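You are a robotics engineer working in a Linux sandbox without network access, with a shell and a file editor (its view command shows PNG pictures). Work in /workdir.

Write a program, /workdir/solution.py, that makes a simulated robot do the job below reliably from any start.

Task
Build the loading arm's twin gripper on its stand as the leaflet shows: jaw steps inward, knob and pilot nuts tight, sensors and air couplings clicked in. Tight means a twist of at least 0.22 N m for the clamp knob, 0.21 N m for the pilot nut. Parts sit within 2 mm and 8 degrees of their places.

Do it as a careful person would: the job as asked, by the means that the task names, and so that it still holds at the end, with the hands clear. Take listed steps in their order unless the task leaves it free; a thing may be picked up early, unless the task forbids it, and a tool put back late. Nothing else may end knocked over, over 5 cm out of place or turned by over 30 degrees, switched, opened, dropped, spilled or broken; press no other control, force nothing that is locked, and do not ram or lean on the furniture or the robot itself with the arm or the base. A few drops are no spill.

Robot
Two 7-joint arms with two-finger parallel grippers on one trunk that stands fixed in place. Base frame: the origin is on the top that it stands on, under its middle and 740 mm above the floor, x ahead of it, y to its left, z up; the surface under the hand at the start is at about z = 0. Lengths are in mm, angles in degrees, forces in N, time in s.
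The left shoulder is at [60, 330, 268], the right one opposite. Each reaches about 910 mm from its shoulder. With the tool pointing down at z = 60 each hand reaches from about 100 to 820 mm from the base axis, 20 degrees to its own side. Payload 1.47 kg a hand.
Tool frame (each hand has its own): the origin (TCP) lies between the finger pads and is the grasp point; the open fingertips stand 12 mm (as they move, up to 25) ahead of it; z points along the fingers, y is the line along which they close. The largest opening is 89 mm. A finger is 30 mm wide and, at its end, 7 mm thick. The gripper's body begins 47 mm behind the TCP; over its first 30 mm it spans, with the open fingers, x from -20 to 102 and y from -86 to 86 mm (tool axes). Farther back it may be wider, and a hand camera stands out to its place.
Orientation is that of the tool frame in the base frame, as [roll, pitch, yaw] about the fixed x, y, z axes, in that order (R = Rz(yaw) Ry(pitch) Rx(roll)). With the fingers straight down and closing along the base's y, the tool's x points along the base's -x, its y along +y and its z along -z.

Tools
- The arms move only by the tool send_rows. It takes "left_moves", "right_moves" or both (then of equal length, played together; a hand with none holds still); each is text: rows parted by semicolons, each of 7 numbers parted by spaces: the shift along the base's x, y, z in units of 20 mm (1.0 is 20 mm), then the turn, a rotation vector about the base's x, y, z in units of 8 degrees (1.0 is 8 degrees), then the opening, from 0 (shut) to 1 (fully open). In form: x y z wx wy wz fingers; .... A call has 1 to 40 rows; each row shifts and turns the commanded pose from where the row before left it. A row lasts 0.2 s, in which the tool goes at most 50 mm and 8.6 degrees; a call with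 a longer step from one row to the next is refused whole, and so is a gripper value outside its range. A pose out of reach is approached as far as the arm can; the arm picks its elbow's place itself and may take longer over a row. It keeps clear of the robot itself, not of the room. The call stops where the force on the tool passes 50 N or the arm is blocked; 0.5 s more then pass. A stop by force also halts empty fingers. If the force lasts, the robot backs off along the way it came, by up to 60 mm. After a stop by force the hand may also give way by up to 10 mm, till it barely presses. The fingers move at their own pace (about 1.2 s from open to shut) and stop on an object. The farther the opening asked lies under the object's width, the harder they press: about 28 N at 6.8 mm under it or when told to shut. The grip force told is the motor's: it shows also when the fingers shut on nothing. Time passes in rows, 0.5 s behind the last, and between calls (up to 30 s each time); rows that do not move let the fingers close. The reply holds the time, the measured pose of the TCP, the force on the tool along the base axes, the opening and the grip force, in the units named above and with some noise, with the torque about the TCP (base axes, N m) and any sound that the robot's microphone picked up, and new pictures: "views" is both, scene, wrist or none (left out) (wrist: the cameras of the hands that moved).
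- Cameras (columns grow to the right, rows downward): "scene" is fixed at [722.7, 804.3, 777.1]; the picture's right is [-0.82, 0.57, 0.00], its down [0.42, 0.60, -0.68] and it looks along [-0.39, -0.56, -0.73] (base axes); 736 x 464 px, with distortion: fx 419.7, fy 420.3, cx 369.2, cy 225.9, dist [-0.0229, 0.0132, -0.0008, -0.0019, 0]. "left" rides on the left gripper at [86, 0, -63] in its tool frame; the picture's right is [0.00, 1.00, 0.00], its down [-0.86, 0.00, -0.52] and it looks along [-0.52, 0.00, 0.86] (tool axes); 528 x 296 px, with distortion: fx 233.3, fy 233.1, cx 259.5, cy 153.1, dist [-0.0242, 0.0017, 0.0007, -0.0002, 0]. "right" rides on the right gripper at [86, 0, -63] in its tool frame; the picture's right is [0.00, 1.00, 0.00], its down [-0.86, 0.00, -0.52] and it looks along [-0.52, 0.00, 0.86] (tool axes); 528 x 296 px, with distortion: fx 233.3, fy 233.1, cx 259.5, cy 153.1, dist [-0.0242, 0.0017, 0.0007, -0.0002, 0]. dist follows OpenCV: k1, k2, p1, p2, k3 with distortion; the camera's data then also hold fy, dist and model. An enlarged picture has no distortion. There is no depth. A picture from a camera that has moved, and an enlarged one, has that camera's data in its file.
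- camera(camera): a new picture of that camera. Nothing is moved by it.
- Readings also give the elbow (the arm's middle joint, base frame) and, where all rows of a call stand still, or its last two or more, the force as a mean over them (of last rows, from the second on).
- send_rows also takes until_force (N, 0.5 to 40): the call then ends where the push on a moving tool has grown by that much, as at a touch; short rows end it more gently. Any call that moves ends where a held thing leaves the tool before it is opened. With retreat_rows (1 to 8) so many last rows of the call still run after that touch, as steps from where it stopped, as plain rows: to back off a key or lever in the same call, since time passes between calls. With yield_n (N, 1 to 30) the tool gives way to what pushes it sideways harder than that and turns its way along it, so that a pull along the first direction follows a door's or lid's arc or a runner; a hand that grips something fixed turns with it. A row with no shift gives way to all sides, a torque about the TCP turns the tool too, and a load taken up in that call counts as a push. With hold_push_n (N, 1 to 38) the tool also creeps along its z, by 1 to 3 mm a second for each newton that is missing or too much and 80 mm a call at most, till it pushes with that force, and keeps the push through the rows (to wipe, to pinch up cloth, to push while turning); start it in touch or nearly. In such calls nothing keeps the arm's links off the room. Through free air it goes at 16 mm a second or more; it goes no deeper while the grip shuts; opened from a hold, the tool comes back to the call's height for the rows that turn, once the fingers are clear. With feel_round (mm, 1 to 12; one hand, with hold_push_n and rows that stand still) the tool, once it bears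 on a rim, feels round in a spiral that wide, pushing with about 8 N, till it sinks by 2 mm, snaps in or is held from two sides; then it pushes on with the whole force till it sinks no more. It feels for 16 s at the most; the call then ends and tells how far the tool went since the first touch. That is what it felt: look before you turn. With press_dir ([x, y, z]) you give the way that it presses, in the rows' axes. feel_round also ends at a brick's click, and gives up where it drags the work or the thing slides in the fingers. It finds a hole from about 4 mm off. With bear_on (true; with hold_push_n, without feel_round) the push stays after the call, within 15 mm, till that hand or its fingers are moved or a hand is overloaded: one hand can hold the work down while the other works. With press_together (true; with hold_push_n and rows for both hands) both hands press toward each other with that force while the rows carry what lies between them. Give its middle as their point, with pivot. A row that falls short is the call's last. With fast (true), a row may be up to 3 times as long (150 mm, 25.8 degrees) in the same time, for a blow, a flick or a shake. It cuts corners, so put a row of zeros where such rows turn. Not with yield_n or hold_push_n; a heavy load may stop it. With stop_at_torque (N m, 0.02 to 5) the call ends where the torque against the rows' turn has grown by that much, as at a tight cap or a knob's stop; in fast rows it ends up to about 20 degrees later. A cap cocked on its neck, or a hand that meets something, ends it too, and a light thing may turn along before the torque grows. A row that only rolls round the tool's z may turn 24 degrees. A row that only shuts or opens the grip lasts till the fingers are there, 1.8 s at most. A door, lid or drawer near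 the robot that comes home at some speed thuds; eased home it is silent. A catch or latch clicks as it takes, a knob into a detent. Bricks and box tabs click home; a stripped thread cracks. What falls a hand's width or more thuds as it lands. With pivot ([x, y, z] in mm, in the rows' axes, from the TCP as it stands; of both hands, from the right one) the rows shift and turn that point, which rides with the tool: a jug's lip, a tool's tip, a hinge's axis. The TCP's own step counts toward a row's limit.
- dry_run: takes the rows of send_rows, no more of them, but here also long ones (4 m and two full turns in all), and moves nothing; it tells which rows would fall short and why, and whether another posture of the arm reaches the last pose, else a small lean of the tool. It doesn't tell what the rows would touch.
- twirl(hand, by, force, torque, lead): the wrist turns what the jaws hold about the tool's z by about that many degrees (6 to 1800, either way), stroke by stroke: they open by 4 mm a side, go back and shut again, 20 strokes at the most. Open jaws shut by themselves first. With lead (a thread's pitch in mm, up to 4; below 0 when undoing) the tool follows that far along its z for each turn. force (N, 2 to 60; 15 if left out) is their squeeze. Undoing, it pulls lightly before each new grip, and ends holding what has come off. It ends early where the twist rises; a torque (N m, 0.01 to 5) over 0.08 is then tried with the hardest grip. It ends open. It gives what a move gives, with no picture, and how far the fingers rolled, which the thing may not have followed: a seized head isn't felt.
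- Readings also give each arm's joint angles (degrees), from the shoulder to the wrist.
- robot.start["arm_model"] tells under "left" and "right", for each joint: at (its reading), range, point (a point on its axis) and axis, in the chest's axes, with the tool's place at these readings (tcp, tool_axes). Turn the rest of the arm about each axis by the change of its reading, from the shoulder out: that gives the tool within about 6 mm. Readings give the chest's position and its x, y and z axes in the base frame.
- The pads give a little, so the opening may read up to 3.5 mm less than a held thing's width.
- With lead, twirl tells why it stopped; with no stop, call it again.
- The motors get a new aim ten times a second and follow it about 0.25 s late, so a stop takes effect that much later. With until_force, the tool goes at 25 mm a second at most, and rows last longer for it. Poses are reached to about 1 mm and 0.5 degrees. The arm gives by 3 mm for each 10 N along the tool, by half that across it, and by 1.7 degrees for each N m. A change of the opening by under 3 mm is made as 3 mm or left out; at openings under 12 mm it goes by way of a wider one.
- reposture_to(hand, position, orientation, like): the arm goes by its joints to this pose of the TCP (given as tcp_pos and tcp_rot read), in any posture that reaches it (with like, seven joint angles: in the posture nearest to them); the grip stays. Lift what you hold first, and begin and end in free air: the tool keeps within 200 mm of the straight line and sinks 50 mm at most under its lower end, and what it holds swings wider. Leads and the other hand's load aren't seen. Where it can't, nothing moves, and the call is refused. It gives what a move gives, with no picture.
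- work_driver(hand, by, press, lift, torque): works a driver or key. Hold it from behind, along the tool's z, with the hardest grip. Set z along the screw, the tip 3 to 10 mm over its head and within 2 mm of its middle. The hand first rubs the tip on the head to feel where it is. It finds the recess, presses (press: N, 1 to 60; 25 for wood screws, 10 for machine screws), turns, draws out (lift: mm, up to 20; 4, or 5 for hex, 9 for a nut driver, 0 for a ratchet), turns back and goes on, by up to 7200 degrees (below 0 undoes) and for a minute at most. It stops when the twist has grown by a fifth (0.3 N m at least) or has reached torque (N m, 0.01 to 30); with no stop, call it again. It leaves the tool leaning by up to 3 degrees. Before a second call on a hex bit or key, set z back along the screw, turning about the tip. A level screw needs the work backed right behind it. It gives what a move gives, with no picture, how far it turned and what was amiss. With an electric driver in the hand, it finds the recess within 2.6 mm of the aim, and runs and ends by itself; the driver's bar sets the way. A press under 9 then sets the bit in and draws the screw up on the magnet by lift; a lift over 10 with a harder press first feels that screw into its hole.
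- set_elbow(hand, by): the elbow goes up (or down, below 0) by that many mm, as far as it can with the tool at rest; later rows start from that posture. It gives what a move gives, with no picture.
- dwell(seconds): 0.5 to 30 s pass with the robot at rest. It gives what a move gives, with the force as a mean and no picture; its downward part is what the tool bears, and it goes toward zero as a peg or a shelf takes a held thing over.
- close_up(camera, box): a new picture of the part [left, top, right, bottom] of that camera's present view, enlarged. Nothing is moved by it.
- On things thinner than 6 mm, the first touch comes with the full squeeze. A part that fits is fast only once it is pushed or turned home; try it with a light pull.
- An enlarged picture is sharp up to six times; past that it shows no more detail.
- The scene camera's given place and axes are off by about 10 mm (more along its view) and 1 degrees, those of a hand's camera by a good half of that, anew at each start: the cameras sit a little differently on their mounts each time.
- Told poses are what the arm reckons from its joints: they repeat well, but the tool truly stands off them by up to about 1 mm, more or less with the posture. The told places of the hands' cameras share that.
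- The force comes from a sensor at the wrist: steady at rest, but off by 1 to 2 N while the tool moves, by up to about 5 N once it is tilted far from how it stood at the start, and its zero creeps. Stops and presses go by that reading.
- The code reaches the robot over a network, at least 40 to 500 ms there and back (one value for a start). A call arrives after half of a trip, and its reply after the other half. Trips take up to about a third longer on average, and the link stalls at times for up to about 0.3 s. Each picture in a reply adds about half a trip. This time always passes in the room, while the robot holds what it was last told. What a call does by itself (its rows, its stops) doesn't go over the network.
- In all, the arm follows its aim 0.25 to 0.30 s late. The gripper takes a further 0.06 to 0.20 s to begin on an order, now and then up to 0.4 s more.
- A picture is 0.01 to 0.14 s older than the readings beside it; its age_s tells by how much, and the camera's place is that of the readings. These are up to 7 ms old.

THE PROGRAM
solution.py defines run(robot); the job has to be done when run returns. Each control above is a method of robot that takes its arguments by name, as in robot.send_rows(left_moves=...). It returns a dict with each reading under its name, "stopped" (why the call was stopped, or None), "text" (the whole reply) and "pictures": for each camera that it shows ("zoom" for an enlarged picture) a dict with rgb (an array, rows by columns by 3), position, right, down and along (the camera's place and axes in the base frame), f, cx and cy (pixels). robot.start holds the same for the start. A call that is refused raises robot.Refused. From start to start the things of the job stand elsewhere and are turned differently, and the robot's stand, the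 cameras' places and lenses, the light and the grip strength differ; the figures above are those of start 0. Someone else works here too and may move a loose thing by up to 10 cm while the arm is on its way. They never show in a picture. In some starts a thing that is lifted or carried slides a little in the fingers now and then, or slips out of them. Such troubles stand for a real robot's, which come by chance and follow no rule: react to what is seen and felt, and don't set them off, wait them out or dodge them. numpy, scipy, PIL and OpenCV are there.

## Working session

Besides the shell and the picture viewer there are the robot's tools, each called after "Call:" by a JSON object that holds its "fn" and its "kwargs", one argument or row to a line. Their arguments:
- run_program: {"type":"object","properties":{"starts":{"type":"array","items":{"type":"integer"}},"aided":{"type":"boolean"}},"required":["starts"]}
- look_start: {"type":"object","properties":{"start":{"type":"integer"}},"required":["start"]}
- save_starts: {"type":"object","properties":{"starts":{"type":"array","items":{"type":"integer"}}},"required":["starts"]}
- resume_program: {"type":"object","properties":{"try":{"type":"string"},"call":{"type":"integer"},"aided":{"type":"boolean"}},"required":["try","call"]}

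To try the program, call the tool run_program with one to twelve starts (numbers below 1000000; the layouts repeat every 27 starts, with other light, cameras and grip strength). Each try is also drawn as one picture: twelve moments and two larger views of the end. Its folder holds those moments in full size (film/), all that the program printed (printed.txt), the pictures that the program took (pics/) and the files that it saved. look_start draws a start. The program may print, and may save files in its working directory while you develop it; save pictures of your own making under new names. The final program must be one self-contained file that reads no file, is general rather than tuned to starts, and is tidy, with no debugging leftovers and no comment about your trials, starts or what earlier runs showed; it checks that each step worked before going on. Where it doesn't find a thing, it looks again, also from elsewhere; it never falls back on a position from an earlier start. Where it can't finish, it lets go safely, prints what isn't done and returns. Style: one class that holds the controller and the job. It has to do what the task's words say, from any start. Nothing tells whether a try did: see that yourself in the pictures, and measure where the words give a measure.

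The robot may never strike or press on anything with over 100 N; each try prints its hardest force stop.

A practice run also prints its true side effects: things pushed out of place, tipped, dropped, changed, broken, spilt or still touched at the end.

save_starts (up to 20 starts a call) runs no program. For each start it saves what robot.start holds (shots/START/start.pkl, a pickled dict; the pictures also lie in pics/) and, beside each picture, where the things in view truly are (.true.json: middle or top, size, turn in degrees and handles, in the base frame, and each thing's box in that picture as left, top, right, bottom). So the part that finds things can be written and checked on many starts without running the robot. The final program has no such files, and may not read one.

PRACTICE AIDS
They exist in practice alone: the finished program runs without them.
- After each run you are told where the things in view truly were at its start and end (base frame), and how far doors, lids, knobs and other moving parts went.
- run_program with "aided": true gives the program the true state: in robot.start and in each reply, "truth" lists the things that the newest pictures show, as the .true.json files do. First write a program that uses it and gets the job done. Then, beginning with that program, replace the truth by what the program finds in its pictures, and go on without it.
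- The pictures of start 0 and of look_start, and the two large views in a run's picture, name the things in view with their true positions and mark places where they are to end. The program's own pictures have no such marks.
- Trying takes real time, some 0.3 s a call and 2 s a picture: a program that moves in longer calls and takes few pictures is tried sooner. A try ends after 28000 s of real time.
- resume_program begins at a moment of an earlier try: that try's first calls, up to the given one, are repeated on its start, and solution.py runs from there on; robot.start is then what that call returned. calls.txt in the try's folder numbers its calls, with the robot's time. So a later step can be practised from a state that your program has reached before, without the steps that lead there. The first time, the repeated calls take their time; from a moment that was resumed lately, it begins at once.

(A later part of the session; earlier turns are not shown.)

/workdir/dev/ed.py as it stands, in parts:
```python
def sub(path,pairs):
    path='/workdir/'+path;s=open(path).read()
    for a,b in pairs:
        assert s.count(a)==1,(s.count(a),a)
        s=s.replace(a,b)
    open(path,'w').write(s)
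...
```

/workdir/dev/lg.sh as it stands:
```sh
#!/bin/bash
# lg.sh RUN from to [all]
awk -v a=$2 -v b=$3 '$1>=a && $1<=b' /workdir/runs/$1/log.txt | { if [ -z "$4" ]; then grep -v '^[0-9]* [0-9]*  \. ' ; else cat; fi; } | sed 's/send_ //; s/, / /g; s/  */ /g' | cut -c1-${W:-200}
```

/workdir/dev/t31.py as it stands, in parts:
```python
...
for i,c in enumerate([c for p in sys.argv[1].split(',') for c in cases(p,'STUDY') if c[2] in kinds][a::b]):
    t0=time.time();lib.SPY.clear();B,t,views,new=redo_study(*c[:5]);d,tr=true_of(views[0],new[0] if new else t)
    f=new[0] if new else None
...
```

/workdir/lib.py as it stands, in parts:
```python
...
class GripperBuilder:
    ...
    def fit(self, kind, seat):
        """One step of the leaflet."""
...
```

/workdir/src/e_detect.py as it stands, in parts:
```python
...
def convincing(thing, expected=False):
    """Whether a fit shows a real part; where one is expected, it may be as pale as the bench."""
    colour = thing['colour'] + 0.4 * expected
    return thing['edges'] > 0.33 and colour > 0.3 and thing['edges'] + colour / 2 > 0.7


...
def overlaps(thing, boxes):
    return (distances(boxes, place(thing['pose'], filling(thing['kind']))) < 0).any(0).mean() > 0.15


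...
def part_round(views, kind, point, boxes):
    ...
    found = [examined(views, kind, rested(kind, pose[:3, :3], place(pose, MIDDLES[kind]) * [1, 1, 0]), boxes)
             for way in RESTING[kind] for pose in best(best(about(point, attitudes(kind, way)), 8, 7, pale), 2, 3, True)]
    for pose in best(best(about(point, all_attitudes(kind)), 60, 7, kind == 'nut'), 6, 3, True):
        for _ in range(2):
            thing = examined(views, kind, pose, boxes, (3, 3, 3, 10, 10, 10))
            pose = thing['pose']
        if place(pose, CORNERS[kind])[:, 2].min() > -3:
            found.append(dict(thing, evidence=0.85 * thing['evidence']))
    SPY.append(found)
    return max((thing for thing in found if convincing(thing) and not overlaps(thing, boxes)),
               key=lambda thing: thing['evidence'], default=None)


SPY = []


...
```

```bash
cd /workdir && ./py - <<'EOF'
from ed import *
sub('src/e_detect.py',[("    SPY.append(found)\n    return max((thing for thing in found if convincing(thing) and not overlaps(thing, boxes)),\n               key=lambda thing: thing['evidence'], default=None)\n\n\nSPY = []\n",
"    found = [thing for thing in found if convincing(thing, expected=thing['edges'] > 0.44)]\n    return max((thing for thing in found if not overlaps(thing, boxes)), key=lambda fit: fit['evidence'], default=None)\n")])
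sub('dev/t31.py',[("lib.SPY.clear();","")])
EOF
./py build.py; W=250 dev/lg.sh 019_start10 91 300 | grep -v "CHOOSE" | sed "s/{'rack.*//"; W=220 dev/lg.sh 019_start10 168 240 all | grep " \. " | cut -c1-220
```

```text
91 144 STAND [ 0.07 0.3 -0.49] 0.01
91 144 CHECK bar 0
91 144 STEP 1 knob real 506 cpu 73
104 158 SEARCH left 113 from 91 cpu 11 
104 158 knob[360 -16 16] y134 t0 e0.74 c0.66 <T 0 t0>
109 176 INSPECT knob[360 -16 16] y134 t0 e0.74 c0.66 <T 0 t0> -> knob[359 -15 16] y134 t0 e0.46 c0.98 <T 1 t0>
109 176 GRASP left knob direct cost 51 lean 0 open 45 w35 [103.1 -45.2 41.3]
115 188 DROP knob [360. -15. 189.]
117 190 LOSE ('knob' 'was dropped for practice') [343. -6. 190.]
117 190 PRINT Setback: the knob was dropped for practice.
119 192 STEP 1 knob real 593 cpu 88
134 205 SEARCH left 104 from 119 cpu 21 
134 205 knob[537 38 18] y-78 t90 e0.67 c0.56? <T 1 t90>
159 257 CAL right [ 3. 2.4 -4.7] [367.7 198.2 -0.4] -134.99
173 279 STUDY from 134 cpu 11 knob[537 38 18] y-78 t90 e0.67 c0.56? <T 1 t90> => knob[537 38 18] y-78 t90 e0.67 c0.56 <T 1 t90>
177 294 INSPECT knob[537 38 18] y-78 t90 e0.67 c0.56 <T 1 t90> -> knob[538 40 18] y-78 t90 e0.40 c0.98 <T 2 t90>
177 294 GRASP right knob move cost 76 lean 40 open 45 w35 [ 3.9 -202.3 29.4]
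181 302 NOWAY [ 294. -116. 99.]
181 302 NOWAY [ 291. -117. 99.]
181 302 NOWAY [ 289. -119. 99.]
181 302 NOWAY [ 287. -121. 99.]
181 302 NOWAY [350. -15. 98.]
181 302 NOWAY [349. -18. 98.]
181 302 NOWAY [201. 58. 98.]
181 302 NOWAY [199. 55. 98.]
181 302 NOWAY [159. 155. 98.]
181 302 NOWAY [157. 157. 98.]
184 324 LOSE ('knob' 'cannot be set down as planned') [540. 26. 92.]
184 324 PRINT Setback: the knob cannot be set down as planned.
186 327 STEP 1 knob real 870 cpu 142
189 332 NOWAY [ 116. -141. 222.]
201 337 SEARCH right 107 from 186 cpu 35 
201 337 knob[536 37 18] y-72 t90 e0.42 c0.60? <T 3 t90>; knob[700 -37 8] y134 t0 e0.00 c0.00? <T 180 t90>
215 385 STUDY from 201 cpu 6 knob[536 37 18] y-72 t90 e0.42 c0.60? <T 3 t90> => knob[700 -37 8] y134 t0 e0.00 c0.00? <T 180 t90>
219 395 NOWAY [-177. -355. 62.]
219 395 NOWAY [-131. -356. 62.]
226 404 STUDY from 215 cpu 6 knob[700 -37 8] y134 t0 e0.00 c0.00? <T 180 t90> => 
239 404 NOWAY [ 389. -140. 740.]
239 404 PRINT Setback: the right arm finds no way to rest.
241 423 STEP 1 knob real 1059 cpu 200
268 453 SEARCH right 413 from 241 cpu 33 
268 453 rack[300 96 8] y0 t0 e0.79 c0.00; nut[325 282 11] y134 t0 e0.63 c0.78 <T 172 t0>; cover[-379 -92 12] y134 t0 e0.78 c0.95 <T 1 t0>; cover[-399 11 12] y134 t0 e0.73 c0.88 <T 0 t0>; body[-288 73 18] y-135 t0 e0.65 c0.91 <T 2 t0>; piston[-393 109
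285 510 STUDY from 268 cpu 7 knob[539 37 16] y-45 t180 e0.43 c0.55? <T 3 t90> => nut[706 202 14] y-98 t90 e0.49 c0.54? <T 479 t0>; nut[230 138 11] y134 t0 e0.65 c0.89? <T 1 t0>; knob[159 1 8] y134 t0 e0.00 c0.00? <T 380 t90>
168 275 . 9 [ 14.4 -205.3 121.4] F [0.5 -0.5 0.3] w 88.8 J3 28 J7 -20 
169 276 . set_e 1 {'by': 250} [ 14.4 -205.6 121.2] F [0.5 -0.6 0.2] w 88.8 J3 16 J7 -11 ['right OOR: row 1']
172 279 . 10 [ 37.1 -180.6 165.6] F [0.5 -0.2 0.2] w 88.8 J3 12 J7 23 
175 292 . 16 [ 3.4 -200.8 90.2] F [0.4 -1.5 0.8] w 88.8 J3 36 J7 -19 
176 294 . set_e 1 {'by': 250} [ 3.4 -200.6 90.2] F [0.2 -1.6 1.1] w 88.8 J3 7 J7 -11 ['right OOR: row 1']
178 296 . 5 [ 3.1 -202.3 83.4] F [0.4 -1.7 1.3] w 45.2 J3 7 J7 -11 
179 298 . 11 {'until_force': 7} [ 4.7 -202.3 29.6] F [0.3 -1.7 0.9] w 45.2 J3 8 J7 -6 
180 300 . 1 [ 4.7 -202.4 29.6] F [0.1 -1.9 1.1] w 34.6 J3 8 J7 -6 
181 302 . 9 [ 5. -203.2 97.3] F [0.2 -1.4 0.4] w 34.6 J3 6 J7 -11 
182 322 . 18 {'until_force': 5} [ 4.8 -202. 29.6] F [0.1 -1.6 1.8] w 34.6 J3 7 J7 -6 ['stopped in row 16 (right hand): force']
183 323 . 1 [ 4.8 -202. 29.5] F [0.2 -1.6 0.9] w 43.2 J3 7 J7 -6 
184 324 . 6 [ 4.4 -202.6 91.3] F [0.2 -1.5 0.7] w 43.2 J3 8 J7 -11 
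185 326 . 1 [ 4.4 -202.7 91.2] F [0.1 -1.7 0.6] w 51.2 J3 8 J7 -11 
186 327 . 6 [ 4.8 -202.8 165.2] F [0.2 -1.8 0.4] w 51.2 J3 7 J7 -14 
187 327 . dry right hand would fall short: row 11 12 13 (row 11: the arm would meet the robot's body; short by 18.0 mm and 0.0 degrees; another posture of the arm reaches the last po
189 332 . 12 [ 79.6 -146.7 210.7] F [0.2 0.1 0.2] w 88.8 J3 -22 J7 -39 ['the right forearm leant on something up to 128 N' 'hardest press of base trunk or arm so far: 122 N' 'stopped in row 10 (right hand): the arm was b
191 333 . 3 [ 89.4 -115.1 202.3] F [0.5 -0.1 -0.4] w 88.8 J3 -21 J7 -32 ['hardest press of base trunk or arm so far: 122 N']
195 335 . 4 [ 101.7 -131.5 215.8] F [0.4 -0.1 0.1] w 88.8 J3 -18 J7 -41 ['hardest press of base trunk or arm so far: 122 N']
199 337 . 8 [ 127.3 -102.9 213.6] F [0.2 -0.5 -0.3] w 88.8 J3 -15 J7 -9 ['hardest press of base trunk or arm so far: 122 N']
203 370 . 6 [ 13.7 -204.8 120.6] F [0.2 -0.6 -0.1] w 88.8 J3 0 J7 0 ['hardest press of base trunk or arm so far: 122 N']
206 373 . 10 [ 31.1 -180.1 112.2] F [0.2 -0.3 0.3] w 88.8 J3 -29 J7 -67 ['hardest press of base trunk or arm so far: 122 N']
207 374 . set_e 1 {'by': 250} [ 31. -180.2 112.2] F [0.5 -0.3 0.1] w 88.8 J3 -14 J7 -77 ['right OOR: row 1' 'hardest press of base trunk or arm so far: 122 N']
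208 376 . 9 [ 50.9 -163.6 103.8] F [0.4 -0.2 0.3] w 88.8 J3 -36 J7 -134 ['hardest press of base trunk or arm so far: 122 N']
209 378 . set_e 1 {'by': 250} [ 50.7 -163.8 103.6] F [0.6 -0.5 0.3] w 88.8 J3 -12 J7 -149 ['right OOR: row 1' 'hardest press of base trunk or arm so far: 122 N']
212 381 . 13 [ 43.5 -171.1 136.2] F [0.4 0.3 -0.2] w 88.8 J3 10 J7 -64 ['hardest press of base trunk or arm so far: 122 N']
213 384 . 13 [ 37.3 -179.4 165.9] F [0.4 0.2 0.1] w 88.8 J3 28 J7 8 ['hardest press of base trunk or arm so far: 122 N']
214 385 . set_e 1 {'by': 250} [ 37.4 -179.8 165.6] F [0.5 0.1 0.2] w 88.8 J3 13 J7 22 ['right OOR: row 1' 'hardest press of base trunk or arm so far: 122 N']
217 394 . 8 [-152.5 -268.1 110.8] F [0.4 0.2 0.4] w 88.8 J3 47 J7 37 ['hardest press of base trunk or arm so far: 122 N']
218 395 . set_e 1 {'by': 250} [-152.2 -267.7 111.5] F [0.2 -0.1 0.3] w 88.8 J3 13 J7 57 ['right OOR: row 1' 'hardest press of base trunk or arm so far: 122 N']
221 398 . 14 [-156.6 -270. 111.1] F [-0.1 -0.6 0.2] w 88.8 J3 11 J7 -4 ['hardest press of base trunk or arm so far: 122 N']
224 401 . 9 [-158. -259.2 109.3] F [0.2 -0.2 -0.4] w 88.8 J3 6 J7 -69 ['hardest press of base trunk or arm so far: 122 N']
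225 404 . 9 [-159.3 -247.3 108. ] F [0.0 0.0 0.1] w 88.8 J3 0 J7 -125 ['hardest press of base trunk or arm so far: 122 N']
227 404 . dry right hand would fall short: row 11 12 13 14 15 16 17 18 19 20 21 22 23 24 25 26 27 (row 11: the arm would meet the robot's body; short by 31.0 mm and 13.
228 404 . dry right hand would fall short: row 9 10 11 12 13 14 15 16 17 18 19 20 21 22 23 24 25 26 27 28 29 (row 9: the arm would meet the robot's body; short by 1
229 404 . dry right hand would fall short: row 11 12 13 14 15 16 17 18 19 20 21 22 23 24 25 26 (row 11: the arm would meet the robot's body; short by 23.0 mm and 10.0 de
230 404 . dry right hand would fall short: row 10 11 12 13 14 15 16 17 18 19 20 21 22 23 24 25 26 27 28 (row 10: the arm would meet the robot's body; short by 38.0 mm
231 404 . dry right hand would fall short: row 12 13 14 15 16 17 18 19 20 21 22 23 24 25 (row 12: the arm would meet the robot's body; short by 35.0 mm and 15.0 degrees; a
232 404 . dry right hand would fall short: row 10 11 12 13 14 15 16 17 18 19 20 21 22 23 24 25 26 27 (row 10: the arm would meet the robot's body; short by 12.0 mm and
233 404 . dry right hand would fall short: row 14 15 16 17 18 19 20 21 22 23 (row 14: the arm would meet the robot's body; short by 29.0 mm and 12.0 degrees; another posture o
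234 404 . dry right hand would fall short: row 14 15 16 17 18 19 20 21 22 23 (row 14: the arm would meet the robot's body; short by 29.0 mm and 12.0 degrees; another posture o
235 404 . dry right hand would fall short: row 16 17 18 19 20 21 22 23 24 25 (row 16: the arm would meet the robot's body; short by 23.0 mm and 6.0 degrees; another posture of
236 404 . dry right hand would fall short: row 12 13 14 15 16 17 18 19 20 21 22 23 (row 12: the arm would meet the robot's body; short by 21.0 mm and 9.0 degrees; another po
237 404 . dry right hand would fall short: row 11 12 13 14 15 16 17 18 19 20 21 22 23 24 25 26 (row 11: the arm would meet the robot's body; short by 37.0 mm and 13.0 de
238 404 . dry right hand would fall short: row 10 11 12 13 14 15 16 17 18 19 20 21 22 23 24 25 26 27 28 (row 10: the arm would meet the robot's body; short by 32.0 mm
239 404 . dry right hand would fall short: row 15 16 17 18 19 20 21 22 23 24 25 26 27 28 29 30 31 (row 15: the arm would meet the robot's body; short by 12.0 mm and 3.0
240 421 . 1 [-159.4 -247.4 108.1] F [-0.1 -0.1 -0.1] w 88.8 J3 0 J7 -125 ['hardest press of base trunk or arm so far: 122 N']
```

```bash
cd /workdir && ls runs/019_start10/film | head -20; ./py - <<'EOF'
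import cv2,numpy as np
a=[cv2.imread(f'/workdir/shots/{n}/pics/000_scene.png') for n in (10,3,8,1)]
cv2.imwrite('/workdir/v/a.png',np.vstack([np.hstack(a[:2]),np.hstack(a[2:])]))
EOF
sed -n '/^18[6-9] /p' runs/019_start10/calls.txt | cut -c1-300
```

```text
00_0s.png
01_39s.png
02_72s.png
03_158s.png
04_240s.png
05_391s.png
06_569s.png
07_811s.png
08_1064s.png
09_1327s.png
10_1554s.png
11_1789s.png
186 327.4 s send_rows
187 327.9 s dry_run
188 328.6 s dry_run
189 331.9 s send_rows
```

View /workdir/v/a.png

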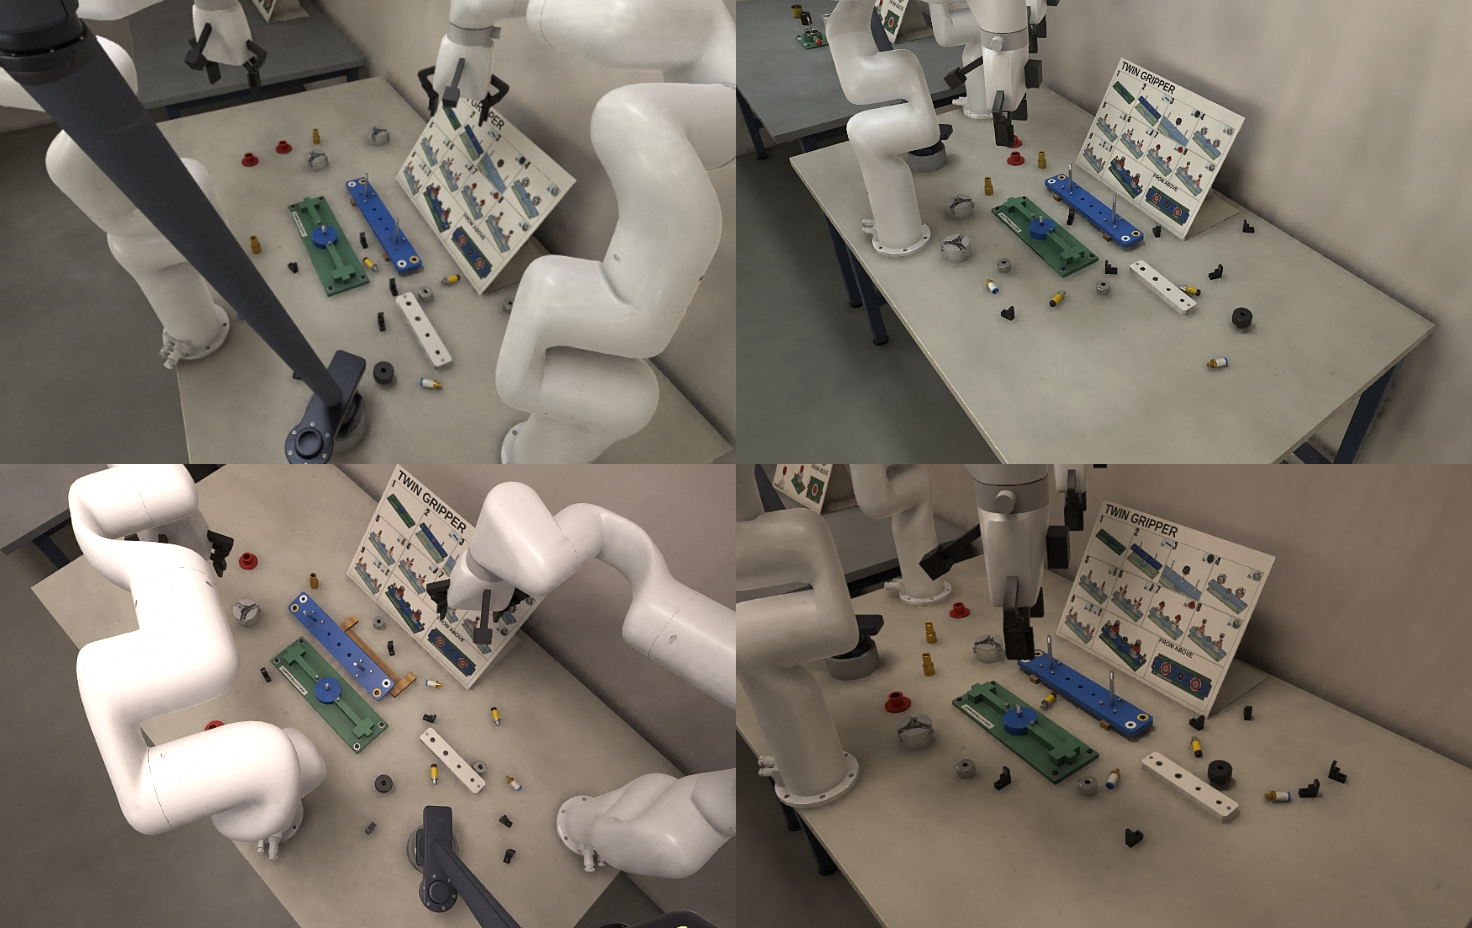

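```bash
cd /workdir && ls src dev && wc -l src/* solution.py
```

```text
dev:
crop.py
crops.py
det.py
ed.py
eng.py
ev.py
fake.py
h_plug.py
h_self.py
h_survey.py
h_thread.py
hook.py
lg.sh
mc.py
mf.py
plan_sim.py
ps2.py
rs.py
sheet.py
st.py
t1.py
t10.py
t11.py
t12.py
t13.py
t14.py
t15.py
t16.py
t17.py
t18.py
t19.py
t2.py
t20.py
t21.py
t22.py
t3.py
t30.py
t31.py
t4.py
t5.py
t6.py
t7.py
t8.py
t9.py
vw.py
x0.py

src:
a_geometry.py
b_models.py
c_arm.py
d_vision.py
e_detect.py
f_plan.py
m_controller.py
   233 src/a_geometry.py
   160 src/b_models.py
   202 src/c_arm.py
   121 src/d_vision.py
   427 src/e_detect.py
   197 src/f_plan.py
   935 src/m_controller.py
  2275 solution.py
  4550 total
```

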